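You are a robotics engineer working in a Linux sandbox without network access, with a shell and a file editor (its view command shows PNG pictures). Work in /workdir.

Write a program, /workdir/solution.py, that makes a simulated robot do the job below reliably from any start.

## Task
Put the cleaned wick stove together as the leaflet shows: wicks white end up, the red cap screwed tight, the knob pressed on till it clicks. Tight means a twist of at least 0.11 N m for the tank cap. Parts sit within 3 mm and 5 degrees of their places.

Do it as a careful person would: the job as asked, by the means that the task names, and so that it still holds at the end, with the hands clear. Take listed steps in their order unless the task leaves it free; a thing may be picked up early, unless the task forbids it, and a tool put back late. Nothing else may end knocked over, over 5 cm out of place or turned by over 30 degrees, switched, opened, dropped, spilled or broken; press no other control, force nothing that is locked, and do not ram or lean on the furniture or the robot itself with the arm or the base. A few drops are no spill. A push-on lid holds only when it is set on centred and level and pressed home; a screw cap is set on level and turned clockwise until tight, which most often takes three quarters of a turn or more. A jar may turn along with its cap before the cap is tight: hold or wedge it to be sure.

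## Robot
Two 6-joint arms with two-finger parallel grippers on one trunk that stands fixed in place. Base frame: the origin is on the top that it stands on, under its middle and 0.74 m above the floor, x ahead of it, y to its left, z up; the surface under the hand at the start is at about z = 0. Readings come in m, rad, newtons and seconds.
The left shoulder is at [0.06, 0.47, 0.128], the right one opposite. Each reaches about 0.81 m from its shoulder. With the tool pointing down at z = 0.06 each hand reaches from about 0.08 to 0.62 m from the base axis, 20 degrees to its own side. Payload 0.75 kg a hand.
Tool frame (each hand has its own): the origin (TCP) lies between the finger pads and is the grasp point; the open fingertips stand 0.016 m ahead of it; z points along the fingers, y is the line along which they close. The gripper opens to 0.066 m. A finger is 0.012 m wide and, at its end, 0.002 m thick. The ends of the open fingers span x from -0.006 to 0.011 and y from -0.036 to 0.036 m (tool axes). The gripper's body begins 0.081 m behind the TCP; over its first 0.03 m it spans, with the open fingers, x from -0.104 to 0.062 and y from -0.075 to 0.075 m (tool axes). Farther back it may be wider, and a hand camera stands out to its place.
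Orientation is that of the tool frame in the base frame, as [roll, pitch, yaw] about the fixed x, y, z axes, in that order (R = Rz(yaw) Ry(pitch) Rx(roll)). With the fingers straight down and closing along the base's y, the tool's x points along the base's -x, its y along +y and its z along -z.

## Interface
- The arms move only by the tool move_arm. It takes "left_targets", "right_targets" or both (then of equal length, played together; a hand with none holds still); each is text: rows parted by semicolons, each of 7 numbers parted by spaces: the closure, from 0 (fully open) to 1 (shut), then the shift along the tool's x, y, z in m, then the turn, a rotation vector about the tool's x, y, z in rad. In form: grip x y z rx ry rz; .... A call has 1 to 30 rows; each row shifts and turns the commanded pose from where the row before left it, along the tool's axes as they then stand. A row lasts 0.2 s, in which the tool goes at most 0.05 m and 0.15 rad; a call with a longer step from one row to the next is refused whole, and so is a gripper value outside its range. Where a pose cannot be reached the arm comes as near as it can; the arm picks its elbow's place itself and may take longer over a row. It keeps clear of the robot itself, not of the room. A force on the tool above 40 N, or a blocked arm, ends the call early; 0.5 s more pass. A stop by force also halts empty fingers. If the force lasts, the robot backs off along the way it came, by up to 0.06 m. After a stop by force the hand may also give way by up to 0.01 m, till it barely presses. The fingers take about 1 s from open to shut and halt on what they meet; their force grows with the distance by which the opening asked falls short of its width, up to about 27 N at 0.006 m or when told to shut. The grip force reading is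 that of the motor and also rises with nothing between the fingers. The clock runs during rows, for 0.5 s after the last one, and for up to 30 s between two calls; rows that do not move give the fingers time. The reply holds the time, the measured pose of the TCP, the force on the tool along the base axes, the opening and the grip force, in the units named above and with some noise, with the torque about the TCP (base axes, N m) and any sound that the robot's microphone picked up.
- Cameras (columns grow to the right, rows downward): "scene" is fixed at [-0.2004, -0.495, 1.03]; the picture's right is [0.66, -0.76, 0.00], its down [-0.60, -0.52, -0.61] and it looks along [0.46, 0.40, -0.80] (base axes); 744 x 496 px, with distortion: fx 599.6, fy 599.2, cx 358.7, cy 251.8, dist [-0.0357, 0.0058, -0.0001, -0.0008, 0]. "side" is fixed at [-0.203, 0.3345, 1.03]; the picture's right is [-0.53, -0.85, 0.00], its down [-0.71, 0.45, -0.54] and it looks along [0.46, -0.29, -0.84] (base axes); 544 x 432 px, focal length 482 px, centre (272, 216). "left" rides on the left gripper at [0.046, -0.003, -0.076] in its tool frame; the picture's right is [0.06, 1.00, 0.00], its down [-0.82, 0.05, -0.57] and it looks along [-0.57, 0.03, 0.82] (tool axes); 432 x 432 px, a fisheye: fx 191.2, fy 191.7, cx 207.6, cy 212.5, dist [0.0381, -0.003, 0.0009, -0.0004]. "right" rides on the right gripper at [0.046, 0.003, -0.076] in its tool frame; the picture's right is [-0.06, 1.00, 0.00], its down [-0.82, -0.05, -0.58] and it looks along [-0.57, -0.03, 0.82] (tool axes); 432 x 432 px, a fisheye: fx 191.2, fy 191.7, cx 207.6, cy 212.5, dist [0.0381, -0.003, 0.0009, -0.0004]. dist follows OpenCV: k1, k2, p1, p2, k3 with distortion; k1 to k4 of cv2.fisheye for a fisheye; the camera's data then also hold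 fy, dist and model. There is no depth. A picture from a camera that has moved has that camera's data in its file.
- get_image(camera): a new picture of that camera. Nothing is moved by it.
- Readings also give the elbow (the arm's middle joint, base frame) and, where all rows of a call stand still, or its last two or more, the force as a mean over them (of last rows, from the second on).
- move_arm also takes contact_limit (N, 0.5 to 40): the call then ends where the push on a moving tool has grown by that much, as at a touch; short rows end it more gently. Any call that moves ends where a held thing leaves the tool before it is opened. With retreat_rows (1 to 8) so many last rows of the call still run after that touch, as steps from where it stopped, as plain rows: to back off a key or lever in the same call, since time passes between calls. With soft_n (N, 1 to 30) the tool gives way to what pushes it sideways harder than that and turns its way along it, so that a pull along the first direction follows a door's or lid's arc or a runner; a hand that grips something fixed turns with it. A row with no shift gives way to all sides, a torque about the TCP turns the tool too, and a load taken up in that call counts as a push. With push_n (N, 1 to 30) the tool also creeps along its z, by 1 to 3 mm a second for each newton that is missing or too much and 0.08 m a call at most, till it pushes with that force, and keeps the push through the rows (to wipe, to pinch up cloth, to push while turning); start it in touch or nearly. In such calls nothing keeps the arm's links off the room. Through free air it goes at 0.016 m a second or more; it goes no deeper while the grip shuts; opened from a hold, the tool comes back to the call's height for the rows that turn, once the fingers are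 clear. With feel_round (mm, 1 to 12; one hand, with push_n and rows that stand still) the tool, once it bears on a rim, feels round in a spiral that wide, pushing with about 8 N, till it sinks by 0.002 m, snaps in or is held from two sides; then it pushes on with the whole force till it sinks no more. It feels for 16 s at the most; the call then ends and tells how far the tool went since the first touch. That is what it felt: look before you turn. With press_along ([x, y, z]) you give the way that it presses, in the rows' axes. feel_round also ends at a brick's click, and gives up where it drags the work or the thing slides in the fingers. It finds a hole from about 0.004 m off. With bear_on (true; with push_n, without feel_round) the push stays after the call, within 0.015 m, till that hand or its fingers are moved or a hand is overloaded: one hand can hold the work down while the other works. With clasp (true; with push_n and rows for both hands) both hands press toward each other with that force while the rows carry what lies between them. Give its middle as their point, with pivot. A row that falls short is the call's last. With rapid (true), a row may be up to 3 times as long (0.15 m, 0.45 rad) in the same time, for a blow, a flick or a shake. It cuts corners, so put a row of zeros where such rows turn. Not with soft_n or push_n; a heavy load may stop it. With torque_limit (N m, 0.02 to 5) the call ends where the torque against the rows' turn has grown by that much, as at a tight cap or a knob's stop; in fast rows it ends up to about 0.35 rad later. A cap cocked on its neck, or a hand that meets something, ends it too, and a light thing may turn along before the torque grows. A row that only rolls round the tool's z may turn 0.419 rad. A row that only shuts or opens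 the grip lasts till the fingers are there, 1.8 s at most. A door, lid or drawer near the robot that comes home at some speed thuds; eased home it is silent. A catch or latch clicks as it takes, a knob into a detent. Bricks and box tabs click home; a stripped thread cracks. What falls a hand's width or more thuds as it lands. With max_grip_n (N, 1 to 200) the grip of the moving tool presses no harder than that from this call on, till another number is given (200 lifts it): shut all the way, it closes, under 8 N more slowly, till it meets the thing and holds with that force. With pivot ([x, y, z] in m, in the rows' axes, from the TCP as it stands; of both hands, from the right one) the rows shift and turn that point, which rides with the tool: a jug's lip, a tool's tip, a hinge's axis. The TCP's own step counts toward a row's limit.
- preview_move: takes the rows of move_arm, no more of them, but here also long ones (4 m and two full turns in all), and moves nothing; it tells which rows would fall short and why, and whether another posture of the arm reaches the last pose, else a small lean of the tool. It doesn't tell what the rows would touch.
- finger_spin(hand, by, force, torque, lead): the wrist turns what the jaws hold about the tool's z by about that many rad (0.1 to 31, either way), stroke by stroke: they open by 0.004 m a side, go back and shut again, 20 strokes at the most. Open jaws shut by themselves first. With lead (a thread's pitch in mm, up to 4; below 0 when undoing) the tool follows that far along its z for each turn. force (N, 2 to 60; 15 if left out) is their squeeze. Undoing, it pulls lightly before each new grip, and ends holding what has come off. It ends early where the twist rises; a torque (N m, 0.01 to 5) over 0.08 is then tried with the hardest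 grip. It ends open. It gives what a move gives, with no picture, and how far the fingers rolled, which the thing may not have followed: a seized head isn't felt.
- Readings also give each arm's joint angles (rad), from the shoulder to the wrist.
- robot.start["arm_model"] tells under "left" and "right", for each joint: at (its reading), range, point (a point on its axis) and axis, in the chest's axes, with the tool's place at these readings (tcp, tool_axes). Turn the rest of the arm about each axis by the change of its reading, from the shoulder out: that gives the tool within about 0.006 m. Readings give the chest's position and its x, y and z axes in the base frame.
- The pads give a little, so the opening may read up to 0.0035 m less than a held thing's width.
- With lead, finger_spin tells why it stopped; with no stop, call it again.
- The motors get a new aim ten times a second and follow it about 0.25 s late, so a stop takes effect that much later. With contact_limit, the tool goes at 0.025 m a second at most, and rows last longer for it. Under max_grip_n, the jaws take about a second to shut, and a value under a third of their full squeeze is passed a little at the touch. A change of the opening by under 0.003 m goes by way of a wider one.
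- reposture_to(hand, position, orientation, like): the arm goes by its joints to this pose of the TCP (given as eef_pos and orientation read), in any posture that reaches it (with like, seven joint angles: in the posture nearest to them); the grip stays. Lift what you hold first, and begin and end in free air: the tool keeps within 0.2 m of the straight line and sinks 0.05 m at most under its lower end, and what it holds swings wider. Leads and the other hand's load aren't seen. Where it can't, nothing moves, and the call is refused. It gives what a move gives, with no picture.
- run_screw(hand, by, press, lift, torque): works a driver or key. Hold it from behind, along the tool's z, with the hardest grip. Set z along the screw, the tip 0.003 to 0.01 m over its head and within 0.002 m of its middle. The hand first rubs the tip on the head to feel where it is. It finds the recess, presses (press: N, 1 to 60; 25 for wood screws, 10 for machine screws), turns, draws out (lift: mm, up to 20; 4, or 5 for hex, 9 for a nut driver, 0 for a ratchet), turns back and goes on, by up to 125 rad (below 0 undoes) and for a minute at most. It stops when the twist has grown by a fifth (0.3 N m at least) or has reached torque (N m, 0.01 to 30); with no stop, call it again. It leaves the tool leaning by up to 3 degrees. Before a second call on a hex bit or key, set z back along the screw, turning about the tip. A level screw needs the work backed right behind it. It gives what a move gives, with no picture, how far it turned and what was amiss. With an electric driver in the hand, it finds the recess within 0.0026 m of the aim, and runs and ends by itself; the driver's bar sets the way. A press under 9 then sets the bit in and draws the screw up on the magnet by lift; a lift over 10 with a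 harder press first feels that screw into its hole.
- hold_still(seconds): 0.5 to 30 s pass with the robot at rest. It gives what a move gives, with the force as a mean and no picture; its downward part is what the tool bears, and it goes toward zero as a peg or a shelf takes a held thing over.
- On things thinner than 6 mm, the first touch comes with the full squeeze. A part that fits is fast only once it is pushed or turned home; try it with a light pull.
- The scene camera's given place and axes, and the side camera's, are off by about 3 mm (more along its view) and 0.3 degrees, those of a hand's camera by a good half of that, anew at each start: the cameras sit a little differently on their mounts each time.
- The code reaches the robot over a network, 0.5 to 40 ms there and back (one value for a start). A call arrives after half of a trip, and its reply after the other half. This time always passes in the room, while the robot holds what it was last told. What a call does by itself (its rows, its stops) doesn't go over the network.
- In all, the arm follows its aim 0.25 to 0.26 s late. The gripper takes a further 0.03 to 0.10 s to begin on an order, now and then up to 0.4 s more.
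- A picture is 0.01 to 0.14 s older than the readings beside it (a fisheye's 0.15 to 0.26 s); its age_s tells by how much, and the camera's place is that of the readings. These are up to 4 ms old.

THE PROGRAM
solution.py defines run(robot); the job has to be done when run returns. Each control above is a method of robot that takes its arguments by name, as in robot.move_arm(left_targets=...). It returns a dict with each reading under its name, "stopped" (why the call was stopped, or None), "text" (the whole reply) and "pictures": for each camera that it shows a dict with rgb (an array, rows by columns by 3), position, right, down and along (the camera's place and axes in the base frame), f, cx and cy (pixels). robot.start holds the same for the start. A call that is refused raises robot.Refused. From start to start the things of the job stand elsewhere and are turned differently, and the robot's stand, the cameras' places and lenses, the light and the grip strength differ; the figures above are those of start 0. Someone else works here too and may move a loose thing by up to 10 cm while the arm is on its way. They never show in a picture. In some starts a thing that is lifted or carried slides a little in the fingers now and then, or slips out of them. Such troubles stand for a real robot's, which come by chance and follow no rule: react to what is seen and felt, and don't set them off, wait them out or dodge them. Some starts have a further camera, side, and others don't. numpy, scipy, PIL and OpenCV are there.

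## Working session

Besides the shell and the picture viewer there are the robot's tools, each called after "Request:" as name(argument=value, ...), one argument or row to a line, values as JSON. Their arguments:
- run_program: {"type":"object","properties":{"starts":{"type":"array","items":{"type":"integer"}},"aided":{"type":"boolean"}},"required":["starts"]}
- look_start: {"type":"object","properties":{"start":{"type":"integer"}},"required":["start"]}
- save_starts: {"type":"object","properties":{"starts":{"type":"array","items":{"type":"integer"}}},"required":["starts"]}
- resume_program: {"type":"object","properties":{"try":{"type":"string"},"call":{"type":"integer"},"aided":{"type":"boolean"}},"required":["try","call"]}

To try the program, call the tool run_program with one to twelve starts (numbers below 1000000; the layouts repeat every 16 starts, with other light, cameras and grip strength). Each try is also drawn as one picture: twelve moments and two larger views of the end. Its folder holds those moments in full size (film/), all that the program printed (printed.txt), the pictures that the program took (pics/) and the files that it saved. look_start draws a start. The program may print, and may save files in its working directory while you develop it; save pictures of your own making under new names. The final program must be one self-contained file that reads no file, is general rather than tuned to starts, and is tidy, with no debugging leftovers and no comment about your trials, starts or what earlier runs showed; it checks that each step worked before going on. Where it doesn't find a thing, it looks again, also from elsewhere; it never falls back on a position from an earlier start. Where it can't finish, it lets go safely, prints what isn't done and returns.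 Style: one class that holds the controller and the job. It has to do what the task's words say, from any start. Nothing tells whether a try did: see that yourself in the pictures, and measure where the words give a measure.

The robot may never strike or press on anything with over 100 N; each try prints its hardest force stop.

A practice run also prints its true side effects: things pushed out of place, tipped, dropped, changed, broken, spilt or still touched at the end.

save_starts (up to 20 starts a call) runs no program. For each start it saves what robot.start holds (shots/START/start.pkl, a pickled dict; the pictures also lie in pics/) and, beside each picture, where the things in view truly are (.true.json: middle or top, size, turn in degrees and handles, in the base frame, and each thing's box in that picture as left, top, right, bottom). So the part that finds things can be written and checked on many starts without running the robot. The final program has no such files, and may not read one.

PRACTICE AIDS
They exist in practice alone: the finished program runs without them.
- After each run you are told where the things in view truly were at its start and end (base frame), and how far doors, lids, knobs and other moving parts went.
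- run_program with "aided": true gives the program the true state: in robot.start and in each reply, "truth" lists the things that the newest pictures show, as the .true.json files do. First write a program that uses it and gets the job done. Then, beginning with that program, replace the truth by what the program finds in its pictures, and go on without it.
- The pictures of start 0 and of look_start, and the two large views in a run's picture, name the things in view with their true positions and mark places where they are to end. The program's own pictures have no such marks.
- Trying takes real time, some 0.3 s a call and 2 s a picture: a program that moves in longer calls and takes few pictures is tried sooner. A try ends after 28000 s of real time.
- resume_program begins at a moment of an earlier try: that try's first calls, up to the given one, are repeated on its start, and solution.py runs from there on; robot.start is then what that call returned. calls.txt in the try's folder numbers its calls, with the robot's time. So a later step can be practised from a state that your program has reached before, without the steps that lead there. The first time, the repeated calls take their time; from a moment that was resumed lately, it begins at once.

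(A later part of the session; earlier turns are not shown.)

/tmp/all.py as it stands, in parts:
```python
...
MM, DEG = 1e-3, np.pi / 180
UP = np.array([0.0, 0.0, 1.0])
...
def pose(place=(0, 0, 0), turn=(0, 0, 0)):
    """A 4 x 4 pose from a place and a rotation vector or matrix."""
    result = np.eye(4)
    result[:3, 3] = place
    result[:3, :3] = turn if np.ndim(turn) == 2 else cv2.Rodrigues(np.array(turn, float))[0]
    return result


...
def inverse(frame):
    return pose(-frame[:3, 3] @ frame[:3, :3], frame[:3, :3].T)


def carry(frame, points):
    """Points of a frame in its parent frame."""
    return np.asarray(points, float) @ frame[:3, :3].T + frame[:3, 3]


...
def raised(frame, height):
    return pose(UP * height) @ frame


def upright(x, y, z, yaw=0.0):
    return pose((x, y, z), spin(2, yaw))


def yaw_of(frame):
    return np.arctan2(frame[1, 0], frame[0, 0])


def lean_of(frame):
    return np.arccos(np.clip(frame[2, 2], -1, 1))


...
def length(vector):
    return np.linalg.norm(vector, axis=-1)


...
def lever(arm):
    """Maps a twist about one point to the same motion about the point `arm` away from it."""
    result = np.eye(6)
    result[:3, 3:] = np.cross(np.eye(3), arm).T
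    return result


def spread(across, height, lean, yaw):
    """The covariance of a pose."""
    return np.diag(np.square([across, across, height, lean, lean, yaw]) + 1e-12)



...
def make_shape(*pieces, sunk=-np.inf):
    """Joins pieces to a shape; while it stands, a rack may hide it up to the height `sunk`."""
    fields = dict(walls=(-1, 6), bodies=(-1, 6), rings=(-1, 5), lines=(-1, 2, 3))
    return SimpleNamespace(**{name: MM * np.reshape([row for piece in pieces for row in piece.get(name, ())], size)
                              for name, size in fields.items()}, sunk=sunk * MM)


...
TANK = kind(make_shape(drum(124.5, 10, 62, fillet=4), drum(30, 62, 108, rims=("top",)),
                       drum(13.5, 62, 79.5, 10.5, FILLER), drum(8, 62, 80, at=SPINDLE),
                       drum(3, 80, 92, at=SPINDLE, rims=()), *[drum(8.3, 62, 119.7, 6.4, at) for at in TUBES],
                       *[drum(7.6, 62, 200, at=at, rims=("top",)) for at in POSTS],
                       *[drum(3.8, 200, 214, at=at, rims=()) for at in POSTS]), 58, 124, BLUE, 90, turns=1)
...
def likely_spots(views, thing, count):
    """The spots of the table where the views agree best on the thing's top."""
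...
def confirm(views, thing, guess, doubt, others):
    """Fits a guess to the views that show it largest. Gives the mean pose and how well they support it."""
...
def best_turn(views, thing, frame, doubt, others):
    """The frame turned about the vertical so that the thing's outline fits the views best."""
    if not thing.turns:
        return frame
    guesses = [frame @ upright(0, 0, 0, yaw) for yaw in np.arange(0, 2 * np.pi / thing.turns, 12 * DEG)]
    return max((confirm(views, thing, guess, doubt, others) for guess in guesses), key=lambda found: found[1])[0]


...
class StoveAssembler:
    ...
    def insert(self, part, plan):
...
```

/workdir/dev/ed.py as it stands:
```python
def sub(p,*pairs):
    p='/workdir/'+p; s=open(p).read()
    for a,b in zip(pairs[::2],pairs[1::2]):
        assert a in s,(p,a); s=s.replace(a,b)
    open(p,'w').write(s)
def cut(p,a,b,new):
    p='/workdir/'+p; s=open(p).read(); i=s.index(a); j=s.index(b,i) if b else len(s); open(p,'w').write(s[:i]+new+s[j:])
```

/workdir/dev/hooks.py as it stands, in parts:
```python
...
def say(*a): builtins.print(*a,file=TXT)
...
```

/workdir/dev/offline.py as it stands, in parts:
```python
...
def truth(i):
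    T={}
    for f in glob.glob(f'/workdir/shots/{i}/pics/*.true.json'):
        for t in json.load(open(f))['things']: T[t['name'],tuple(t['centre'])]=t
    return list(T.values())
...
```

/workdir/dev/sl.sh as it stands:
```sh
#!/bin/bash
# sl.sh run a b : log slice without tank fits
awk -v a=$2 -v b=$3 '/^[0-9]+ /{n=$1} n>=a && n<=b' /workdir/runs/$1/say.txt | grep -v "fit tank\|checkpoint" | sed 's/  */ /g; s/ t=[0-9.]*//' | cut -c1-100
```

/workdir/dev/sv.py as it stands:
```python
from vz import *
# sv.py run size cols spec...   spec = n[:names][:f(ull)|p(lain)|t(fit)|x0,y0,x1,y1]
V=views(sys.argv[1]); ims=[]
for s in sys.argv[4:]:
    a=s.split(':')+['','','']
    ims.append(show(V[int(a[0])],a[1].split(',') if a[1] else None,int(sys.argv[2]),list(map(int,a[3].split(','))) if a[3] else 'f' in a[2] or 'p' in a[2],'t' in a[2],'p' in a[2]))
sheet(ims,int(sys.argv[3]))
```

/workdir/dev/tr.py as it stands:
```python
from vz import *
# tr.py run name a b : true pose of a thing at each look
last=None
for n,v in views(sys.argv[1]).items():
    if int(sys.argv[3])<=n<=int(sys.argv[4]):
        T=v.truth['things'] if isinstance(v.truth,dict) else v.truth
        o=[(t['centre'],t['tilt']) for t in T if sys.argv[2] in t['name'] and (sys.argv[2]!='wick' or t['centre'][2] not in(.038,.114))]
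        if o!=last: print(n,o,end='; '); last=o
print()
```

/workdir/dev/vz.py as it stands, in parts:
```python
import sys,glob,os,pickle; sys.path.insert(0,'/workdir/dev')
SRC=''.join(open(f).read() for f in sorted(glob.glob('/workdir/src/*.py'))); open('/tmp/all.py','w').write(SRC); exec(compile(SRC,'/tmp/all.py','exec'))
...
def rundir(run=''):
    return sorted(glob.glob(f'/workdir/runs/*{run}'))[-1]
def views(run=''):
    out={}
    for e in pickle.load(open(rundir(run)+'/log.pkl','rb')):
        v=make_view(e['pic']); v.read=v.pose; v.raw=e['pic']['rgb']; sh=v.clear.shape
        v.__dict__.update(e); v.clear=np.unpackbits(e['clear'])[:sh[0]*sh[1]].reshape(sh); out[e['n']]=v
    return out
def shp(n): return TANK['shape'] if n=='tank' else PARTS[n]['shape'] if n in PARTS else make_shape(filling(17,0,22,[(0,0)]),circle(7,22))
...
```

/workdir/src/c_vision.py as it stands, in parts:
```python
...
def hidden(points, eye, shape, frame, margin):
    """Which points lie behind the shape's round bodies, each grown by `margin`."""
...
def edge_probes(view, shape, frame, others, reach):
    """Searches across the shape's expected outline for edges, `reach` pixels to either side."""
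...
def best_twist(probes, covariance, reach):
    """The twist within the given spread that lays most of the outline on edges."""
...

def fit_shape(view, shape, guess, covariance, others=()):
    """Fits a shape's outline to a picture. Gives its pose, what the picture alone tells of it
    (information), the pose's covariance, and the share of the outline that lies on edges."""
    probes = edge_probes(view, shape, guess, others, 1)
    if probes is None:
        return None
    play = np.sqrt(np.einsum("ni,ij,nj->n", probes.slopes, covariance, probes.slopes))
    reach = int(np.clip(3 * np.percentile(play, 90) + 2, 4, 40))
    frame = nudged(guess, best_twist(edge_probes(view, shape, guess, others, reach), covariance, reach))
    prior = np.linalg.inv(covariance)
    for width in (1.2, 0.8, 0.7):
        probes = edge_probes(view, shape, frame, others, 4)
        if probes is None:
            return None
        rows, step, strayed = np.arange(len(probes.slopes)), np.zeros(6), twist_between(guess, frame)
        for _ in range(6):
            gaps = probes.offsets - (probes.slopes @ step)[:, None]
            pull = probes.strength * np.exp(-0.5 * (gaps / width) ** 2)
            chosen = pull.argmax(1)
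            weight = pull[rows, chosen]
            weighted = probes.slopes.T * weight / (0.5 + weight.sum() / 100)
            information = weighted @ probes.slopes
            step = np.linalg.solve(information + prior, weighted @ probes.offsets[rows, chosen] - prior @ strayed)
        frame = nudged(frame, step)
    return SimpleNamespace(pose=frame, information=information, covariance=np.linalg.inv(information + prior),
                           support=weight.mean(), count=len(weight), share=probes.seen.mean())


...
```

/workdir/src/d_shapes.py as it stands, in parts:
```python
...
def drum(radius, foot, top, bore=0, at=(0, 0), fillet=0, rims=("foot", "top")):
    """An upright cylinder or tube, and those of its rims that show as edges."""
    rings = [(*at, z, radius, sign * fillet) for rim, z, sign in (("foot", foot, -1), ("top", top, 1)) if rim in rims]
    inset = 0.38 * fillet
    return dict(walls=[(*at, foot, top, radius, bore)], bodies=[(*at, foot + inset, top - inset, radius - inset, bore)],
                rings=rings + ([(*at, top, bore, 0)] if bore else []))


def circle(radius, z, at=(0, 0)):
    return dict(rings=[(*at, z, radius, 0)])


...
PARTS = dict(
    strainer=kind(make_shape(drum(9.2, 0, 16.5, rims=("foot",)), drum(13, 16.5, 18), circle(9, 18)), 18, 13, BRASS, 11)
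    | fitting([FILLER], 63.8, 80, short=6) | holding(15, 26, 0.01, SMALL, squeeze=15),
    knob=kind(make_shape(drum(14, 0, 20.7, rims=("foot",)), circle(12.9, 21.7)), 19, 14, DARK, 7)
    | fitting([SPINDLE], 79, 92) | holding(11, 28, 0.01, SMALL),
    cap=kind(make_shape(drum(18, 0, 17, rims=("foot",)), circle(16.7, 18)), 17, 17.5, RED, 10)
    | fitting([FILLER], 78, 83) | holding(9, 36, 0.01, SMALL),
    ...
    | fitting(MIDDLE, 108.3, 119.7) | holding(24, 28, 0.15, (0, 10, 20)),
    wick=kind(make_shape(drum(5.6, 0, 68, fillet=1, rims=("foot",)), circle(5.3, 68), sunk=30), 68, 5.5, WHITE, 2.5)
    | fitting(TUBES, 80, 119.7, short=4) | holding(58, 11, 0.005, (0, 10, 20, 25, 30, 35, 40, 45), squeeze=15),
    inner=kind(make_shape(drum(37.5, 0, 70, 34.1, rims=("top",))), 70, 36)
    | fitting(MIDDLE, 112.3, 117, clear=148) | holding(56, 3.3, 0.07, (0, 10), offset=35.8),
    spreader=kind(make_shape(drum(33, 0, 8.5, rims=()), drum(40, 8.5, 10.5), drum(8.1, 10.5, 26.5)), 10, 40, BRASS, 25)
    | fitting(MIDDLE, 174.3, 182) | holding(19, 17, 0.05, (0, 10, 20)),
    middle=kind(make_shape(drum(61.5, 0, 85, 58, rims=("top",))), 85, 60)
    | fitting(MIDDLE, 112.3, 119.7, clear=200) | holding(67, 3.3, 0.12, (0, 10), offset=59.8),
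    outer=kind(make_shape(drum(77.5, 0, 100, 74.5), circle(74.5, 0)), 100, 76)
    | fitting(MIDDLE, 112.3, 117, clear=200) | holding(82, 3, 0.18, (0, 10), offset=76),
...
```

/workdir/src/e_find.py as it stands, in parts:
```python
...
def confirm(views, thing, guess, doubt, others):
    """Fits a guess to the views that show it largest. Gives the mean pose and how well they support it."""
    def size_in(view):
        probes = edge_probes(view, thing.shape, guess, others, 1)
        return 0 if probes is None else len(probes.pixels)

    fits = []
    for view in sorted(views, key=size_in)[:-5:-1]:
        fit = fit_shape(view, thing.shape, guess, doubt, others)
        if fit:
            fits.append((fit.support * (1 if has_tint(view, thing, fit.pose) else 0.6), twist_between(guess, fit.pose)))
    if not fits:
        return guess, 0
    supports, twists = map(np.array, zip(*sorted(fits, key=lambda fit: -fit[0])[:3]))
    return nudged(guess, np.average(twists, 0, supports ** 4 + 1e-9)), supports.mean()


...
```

View /workdir/v/a.png

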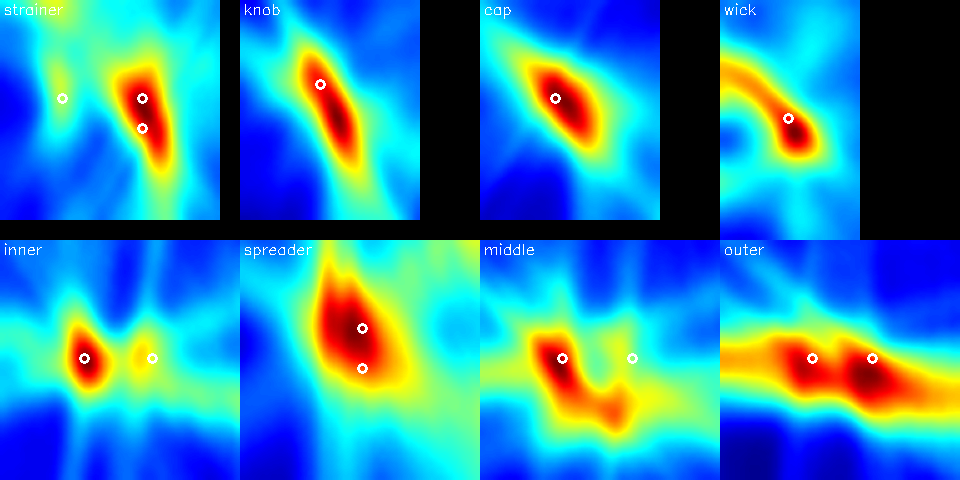

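```bash
cd /workdir/dev && cat > /tmp/e.py <<'E'
import sys; sys.path.insert(0,'/workdir/dev')
from ed import *
sub('src/d_shapes.py','drum(13, 16.5, 18), circle(9, 18))','drum(13, 16.5, 17.7, 9, rims=("top",)))',
'drum(14, 0, 20.7, rims=("foot",)), circle(12.9, 21.7))','drum(14, 0, 20, rims=("foot",)), circle(13.4, 20.8))',
'circle(16.7, 18))','circle(17.1, 17.8))',
'drum(5.6, 0, 68, fillet=1, rims=("foot",)), circle(5.3, 68)','drum(5.6, 0, 67.5, fillet=1, rims=("foot",)), circle(5.5, 67.5)',
'drum(37.5, 0, 70, 34.1,','drum(37.1, 0, 70, 34.2,','drum(40, 8.5, 10.5)','drum(39.5, 8.5, 10.3, rims=("top",))',
'drum(8.1, 10.5, 26.5)','drum(8.1, 10.3, 26.5)',
'drum(61.5, 0, 85, 58, rims=("top",)))','drum(60.8, 0, 85, 57.9, rims=("top",)), circle(60.8, 82.3))',
'drum(77.5, 0, 100, 74.5), circle(74.5, 0)','drum(77.2, 0, 99.6, 74.2), circle(74.2, 0)')
sub('src/c_vision.py','''def fit_shape(view, shape, guess, covariance, others=()):
    """Fits a shape's outline to a picture. Gives its pose, what the picture alone tells of it
    (information), the pose's covariance, and the share of the outline that lies on edges."""
    probes = edge_probes(view, shape, guess, others, 1)
''','''def fit_shape(views, shape, guess, covariance, others=()):
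    """Fits a shape's outline to some views at once. Gives its pose, what the views alone tell of it
    (information) and the share of the outline that lies on edges (support); None if it is hidden."""
    def probed(frame, reach):
        found = [vars(one) for one in (edge_probes(view, shape, frame, others, reach) for view in views) if one]
        return SimpleNamespace(**{key: np.concatenate([one[key] for one in found]) for key in found[0]}) if found else None

    probes = probed(guess, 1)
''','best_twist(edge_probes(view, shape, guess, others, reach),','best_twist(probed(guess, reach),','probes = edge_probes(view, shape, frame, others, 4)','probes = probed(frame, 4)',
'''information=information, covariance=np.linalg.inv(information + prior),
                           support''','''information=information, support''')
sub('src/e_find.py','fit_shape(view,','fit_shape([view],'); sub('src/m_class.py','fit_shape(view,','fit_shape([view],')
E
python3 /tmp/e.py; cat > tseat.py <<'E'
from vz import *
import re
res={n:[] for n in PARTS}
def about(D,h): L=lever(-h*UP); return L@D@L.T
for r in [11,12,13,15,16,17,18,19,20,22,24]:
    V=views(f'016_start{r}'); txt=open(rundir(f'016_start{r}')+'/say.txt').read()
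    for n,name in re.findall(r'^(\d+) (?:UN)?SEATED (\w+)',txt,re.M):
        a,b=V[int(n)-2],V[int(n)]; T=dict(b.things)['tank']; a.pose=T@inverse(dict(a.things)['tank'])@a.pose
        f=b.pose@[x for x in b.fits if x[0]==name][0][1] if any(x[0]==name for x in b.fits) else a.pose@[x for x in a.fits if x[0]==name][0][1]
        P=PARTS[name]; S=min(P['seats'],key=lambda S:length((T@S-f)[:3,3])); F=T@S
        if P['turns']: F=F@upright(0,0,0,round((yaw_of(f)-yaw_of(T))*P['turns']/2/np.pi)*2*np.pi/P['turns'])
        O=[(shp(m),g) for m,g in b.things if m!=name or length((g-F)[:3,3])>.02]
        o=[]
        for dz in (0,-.005):
            G=raised(F,dz); h=P['height']
            near=fit_shape([a,b],P['shape'],G,about(spread(.8*MM,.6*MM,.4*DEG,1*DEG),h),O); free=fit_shape([a,b],P['shape'],G,about(spread(2*MM,4*MM,3*DEG,2*DEG),h),O)
            d=(carry(free.pose,h*UP)-carry(G,h*UP))/MM; e=(carry(near.pose,h*UP)-carry(G,h*UP))/MM
            o+=[near.support,free.support-near.support,length(d[:2]),d[2],lean_of(free.pose)/DEG,e[2]]
        res[name].append(o)
np.set_printoptions(precision=2,floatmode='fixed')
print('near gain lat dz lean near_dz | same with part 5 mm high')
for n,o in res.items(): print(n,len(o)); print(np.percentile(o,[0,50,100],axis=0))
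E
python3 tseat.py | tr -d '[]' | sed 's/  */ /g'
```

```text
near gain lat dz lean near_dz | same with part 5 mm high
strainer 12
 0.50 0.01 0.32 -0.53 0.21 -0.30 0.35 -0.23 0.27 0.88 0.08 0.16
 0.57 0.02 0.50 0.20 1.65 -0.04 0.62 -0.05 1.10 2.57 0.24 0.61
 0.66 0.03 0.62 3.35 2.26 0.65 0.93 0.07 3.78 8.52 4.71 1.11
knob 11
 0.51 -0.00 0.44 -0.21 1.34 -0.31 0.37 0.16 0.44 4.71 1.28 0.78
 0.57 0.03 0.63 0.48 2.29 0.04 0.40 0.20 0.60 5.37 2.30 1.58
 0.61 0.05 0.95 0.99 3.31 0.30 0.45 0.22 0.92 5.89 3.14 1.91
cap 10
 0.60 0.02 0.18 -0.40 1.27 -0.30 0.41 0.18 0.19 4.57 1.39 2.53
 0.69 0.03 0.34 -0.06 1.82 -0.09 0.51 0.21 0.34 4.91 1.83 3.12
 0.71 0.04 0.99 0.07 2.33 0.07 0.55 0.24 0.94 4.98 2.33 3.38
ring 10
 0.50 -0.00 0.30 -0.63 0.38 -0.32 0.42 0.07 0.32 2.78 0.37 -1.49
 0.57 0.01 1.13 -0.00 0.68 0.02 0.49 0.08 1.13 4.91 0.76 -1.20
 0.62 0.01 1.51 0.72 1.23 0.36 0.52 0.11 2.16 5.69 2.48 2.26
wick 78
 0.52 -0.01 0.09 -4.49 0.21 -0.69 0.32 -0.03 0.06 0.53 0.23 -1.05
 0.67 0.01 0.58 -0.36 1.19 -0.23 0.51 0.18 0.58 4.54 1.15 0.69
 0.77 0.08 2.76 0.92 3.07 0.49 0.67 0.30 4.83 7.16 4.71 2.03
inner 9
 0.55 0.00 0.19 -0.14 0.36 -0.05 0.34 0.13 0.19 4.82 0.38 0.65
 0.61 0.01 0.50 0.18 1.09 0.23 0.44 0.20 0.50 5.14 1.12 1.78
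 0.67 0.03 1.55 0.37 1.72 0.36 0.48 0.26 1.55 5.33 1.75 3.74
spreader 12
 0.50 0.01 0.43 -0.85 1.05 -0.67 0.41 0.08 0.41 4.07 1.11 1.97
 0.57 0.03 1.30 -0.39 1.81 -0.13 0.43 0.17 0.87 4.56 1.92 2.17
 0.60 0.07 1.75 -0.03 2.48 0.02 0.48 0.21 1.76 4.93 3.13 2.73
middle 10
 0.67 -0.00 0.26 -0.36 0.11 -0.29 0.50 0.12 0.25 4.61 0.13 1.55
 0.71 0.00 0.66 0.07 0.46 0.09 0.53 0.17 0.66 5.01 0.47 1.77
 0.75 0.01 1.46 0.48 0.64 0.31 0.63 0.21 1.46 5.44 0.67 3.69
outer 8
 0.65 0.00 0.43 -0.62 0.14 -0.49 0.52 0.08 0.42 4.34 0.15 2.61
 0.73 0.00 0.88 0.02 0.30 0.02 0.60 0.13 0.88 4.99 0.32 3.89
 0.75 0.01 1.38 0.36 0.59 0.29 0.67 0.15 1.37 5.33 0.59 4.08
stand 8
 0.55 0.00 0.22 -1.00 0.09 -0.73 0.46 0.05 0.24 3.96 0.11 2.03
 0.56 0.00 0.95 -0.55 0.22 -0.40 0.51 0.07 0.95 4.43 0.23 3.14
 0.60 0.01 1.33 -0.28 0.34 -0.20 0.55 0.10 1.34 4.68 0.34 3.76
```

```bash
cd /workdir/dev && ./sl.sh 016_start18 54 92 | grep -v "look" | head -24; python3 tr.py 016_start18 "tank cap" 1 190;  python3 tr.py 016_start18 "strainer" 1 100; python3 tr.py 016_start18 "spreader" 1 790; python3 sv.py 016_start18 420 3 $(./sl.sh 016_start18 54 66 | grep look | awk '{print $1":strainer:f"}') 632:wick:f
```

```text
54 ===== strainer left tilt 20 cost 0.33 [229.3 368.5 1.9]
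54 travel right [75.3 -213.4 181.3] 24 poses 0.5s worst 0.04
55 travel left [228.6 369.2 60.4] 13 poses 0.0s worst 0.00
 fit strainer s=0.75 n=132 sh=0.73 chi=1 [1.5 0.4 1.3] [0.1 0.0 -0.0]
 fit strainer s=0.75 n=132 sh=0.73 chi=0 [1.5 0.4 1.3] [0.1 0.0 -0.0]
60 settle 1 . [-1.9 2.2 -3.3] [-0.8 0.8 -0.8]
 fit strainer s=0.11 n=161 sh=0.73 chi=13 [1.4 0.3 1.6] [0.0 0.3 -0.1]
 fit strainer s=0.64 n=154 sh=0.73 chi=5 [7.6 -2.0 1.1] [0.0 0.0 -0.0]
67 REFUSED reposture_to it found no way there; nothing moved
67 MISHAP the left hand does not get to its place
68 travel right [311.0 -370.4 270.0] 22 poses 0.2s worst 0.03
69 travel left [307.0 326.9 235.2] 11 poses 0.0s worst 0.00
72 travel left [308.9 403.1 235.2] 7 poses 0.1s worst 0.00
75 travel left [241.8 287.4 235.2] 13 poses 0.0s worst 0.00
 cand strainer [246.1 362.0 2.0] 0 v=0.60 s=0.71
78 ===== strainer left tilt 20 cost 1.53 [246.1 362.0 2.0]
78 travel right [75.3 -213.2 181.3] 23 poses 0.4s worst 0.06
79 travel left [245.1 362.2 60.5] 17 poses 0.0s worst 0.00
 fit strainer s=0.73 n=134 sh=0.73 chi=1 [1.2 1.7 1.4] [-0.0 -0.0 -0.0]
 fit strainer s=0.73 n=134 sh=0.73 chi=1 [1.3 1.7 1.4] [-0.0 -0.0 -0.0]
86 settle 3 . [4.5 -4.8 5.1] [0.0 -0.4 -0.3]
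 fit strainer s=0.61 n=165 sh=0.74 chi=1 [-0.6 0.3 1.0] [-0.1 -0.2 -0.0]
 fit strainer s=0.61 n=165 sh=0.74 chi=1 [-0.6 0.3 1.0] [-0.1 -0.2 -0.0]
7 [([0.21, 0.245, 0.013], 0)]; 63 [([0.216, 0.243, 0.013], 0)]; 72 [([0.223, 0.24, 0.013], 0)]; 
7 [([0.226, 0.37, 0.013], 0)]; 63 [([0.234, 0.367, 0.013], 0)]; 72 [([0.242, 0.364, 0.013], 0)]; 100 [([0.241, 0.365, 0.053], 0)]; 
7 [([0.12, -0.149, 0.014], 0)]; 783 [([0.101, -0.053, 0.014], 0)]; 
```

View /workdir/v/a.png

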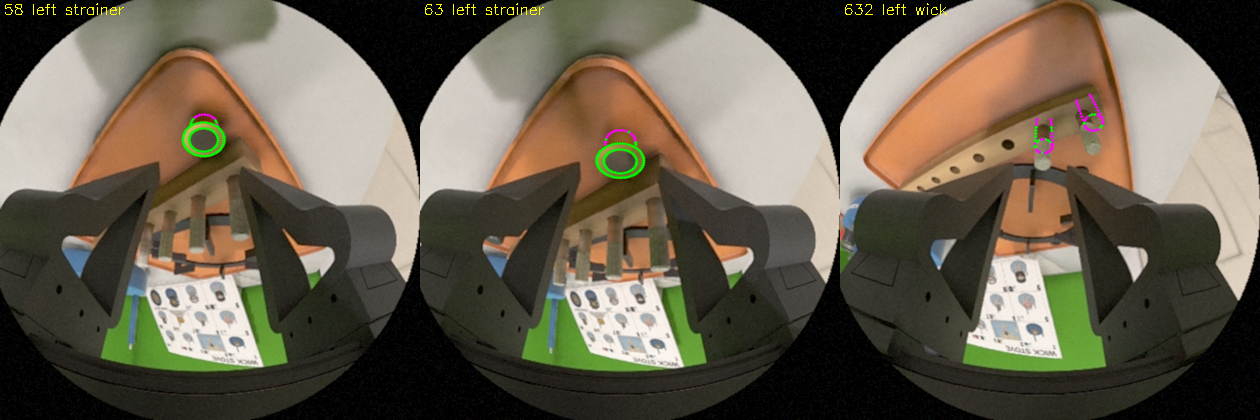

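```bash
cd /workdir/dev && cat > t1.py <<'E'
from offline import *
print({t['tilt'] for i in range(16) for t in truth(i)})
tank, doubt = SimpleNamespace(**TANK), spread(8 * MM, 8*MM, 2*DEG, 4 * DEG)
for r in [11,12,13,15,16,17,18,19,20,22,24]:
  V=views(f'016_start{r}'); o=[]; t=time.time()
  for h in('left','right'):
    v=[v for v in V.values() if v.name==h][0]; v.pose=v.read
    for spot,vt in likely_spots([v],tank,2):
        F,s=confirm([v], tank, best_turn([v], tank, upright(*spot, 0), doubt, []), doubt, []); o.append(f'{h[0]} {vt:.2f} {s:.2f} {length(F[:2,3]-(.335,-.075))/MM:.0f}mm {yaw_of(F)/DEG:.0f}')
        if s>.5: break
  print(r,o,round(time.time()-t))
E
python3 t1.py; cat > t2.py <<'E'
from vz import *
V=views('016_start11'); vs=[v for v in V.values() if v.name=='left' and v.tag=='wick' and v.tool[1,3]>.1]
best=[]
for L in (138,140,142,145):
 for W in (14,15,16,17):
  for H in (24,26,28,30,32,34):
    c=np.array([(-W,-L,H),(W,-L,H),(W,L,H),(-W,L,H)]); sh=make_shape(dict(lines=list(zip(c,np.roll(c,1,0)))))
    s=[]
    for v in vs[::3]:
        p=edge_probes(v,sh,upright(.263,.2445,0),[],2)
        if p: s.append((p.strength*np.exp(-.5*(p.offsets/1)**2)).max(1).mean())
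    best.append((round(np.mean(s),3),L,W,H))
print([tuple(map(float,b)) for b in sorted(best)[::-1][:5]])
E
python3 t2.py
```

```text
{0}
11 ['l 0.35 0.64 11mm 2', 'r 0.39 0.75 14mm -3'] 7
12 ['l 0.37 0.64 16mm 0', 'r 0.40 0.80 10mm -3'] 7
13 ['l 0.36 0.61 13mm -0', 'r 0.40 0.58 3mm -5'] 6
15 ['l 0.31 0.67 15mm -3', 'r 0.42 0.70 2mm -1'] 6
16 ['l 0.21 0.71 13mm -1', 'r 0.40 0.71 1mm -2'] 7
17 ['l 0.34 0.70 6mm 2', 'r 0.44 0.77 21mm 2'] 7
18 ['l 0.34 0.69 11mm -5', 'r 0.44 0.66 10mm 1'] 7
19 ['l 0.37 0.61 3mm -1', 'r 0.42 0.81 10mm 0'] 7
20 ['l 0.34 0.60 22mm -0', 'r 0.39 0.79 20mm 4'] 8
22 ['l 0.19 0.73 16mm -2', 'r 0.41 0.66 8mm -2'] 7
24 ['l 0.37 0.71 13mm 2', 'r 0.42 0.73 7mm -1'] 7
[(0.568, 145.0, 15.0, 24.0), (0.535, 142.0, 15.0, 24.0), (0.533, 140.0, 15.0, 24.0), (0.504, 145.0, 16.0, 24.0), (0.497, 138.0, 15.0, 24.0)]
```

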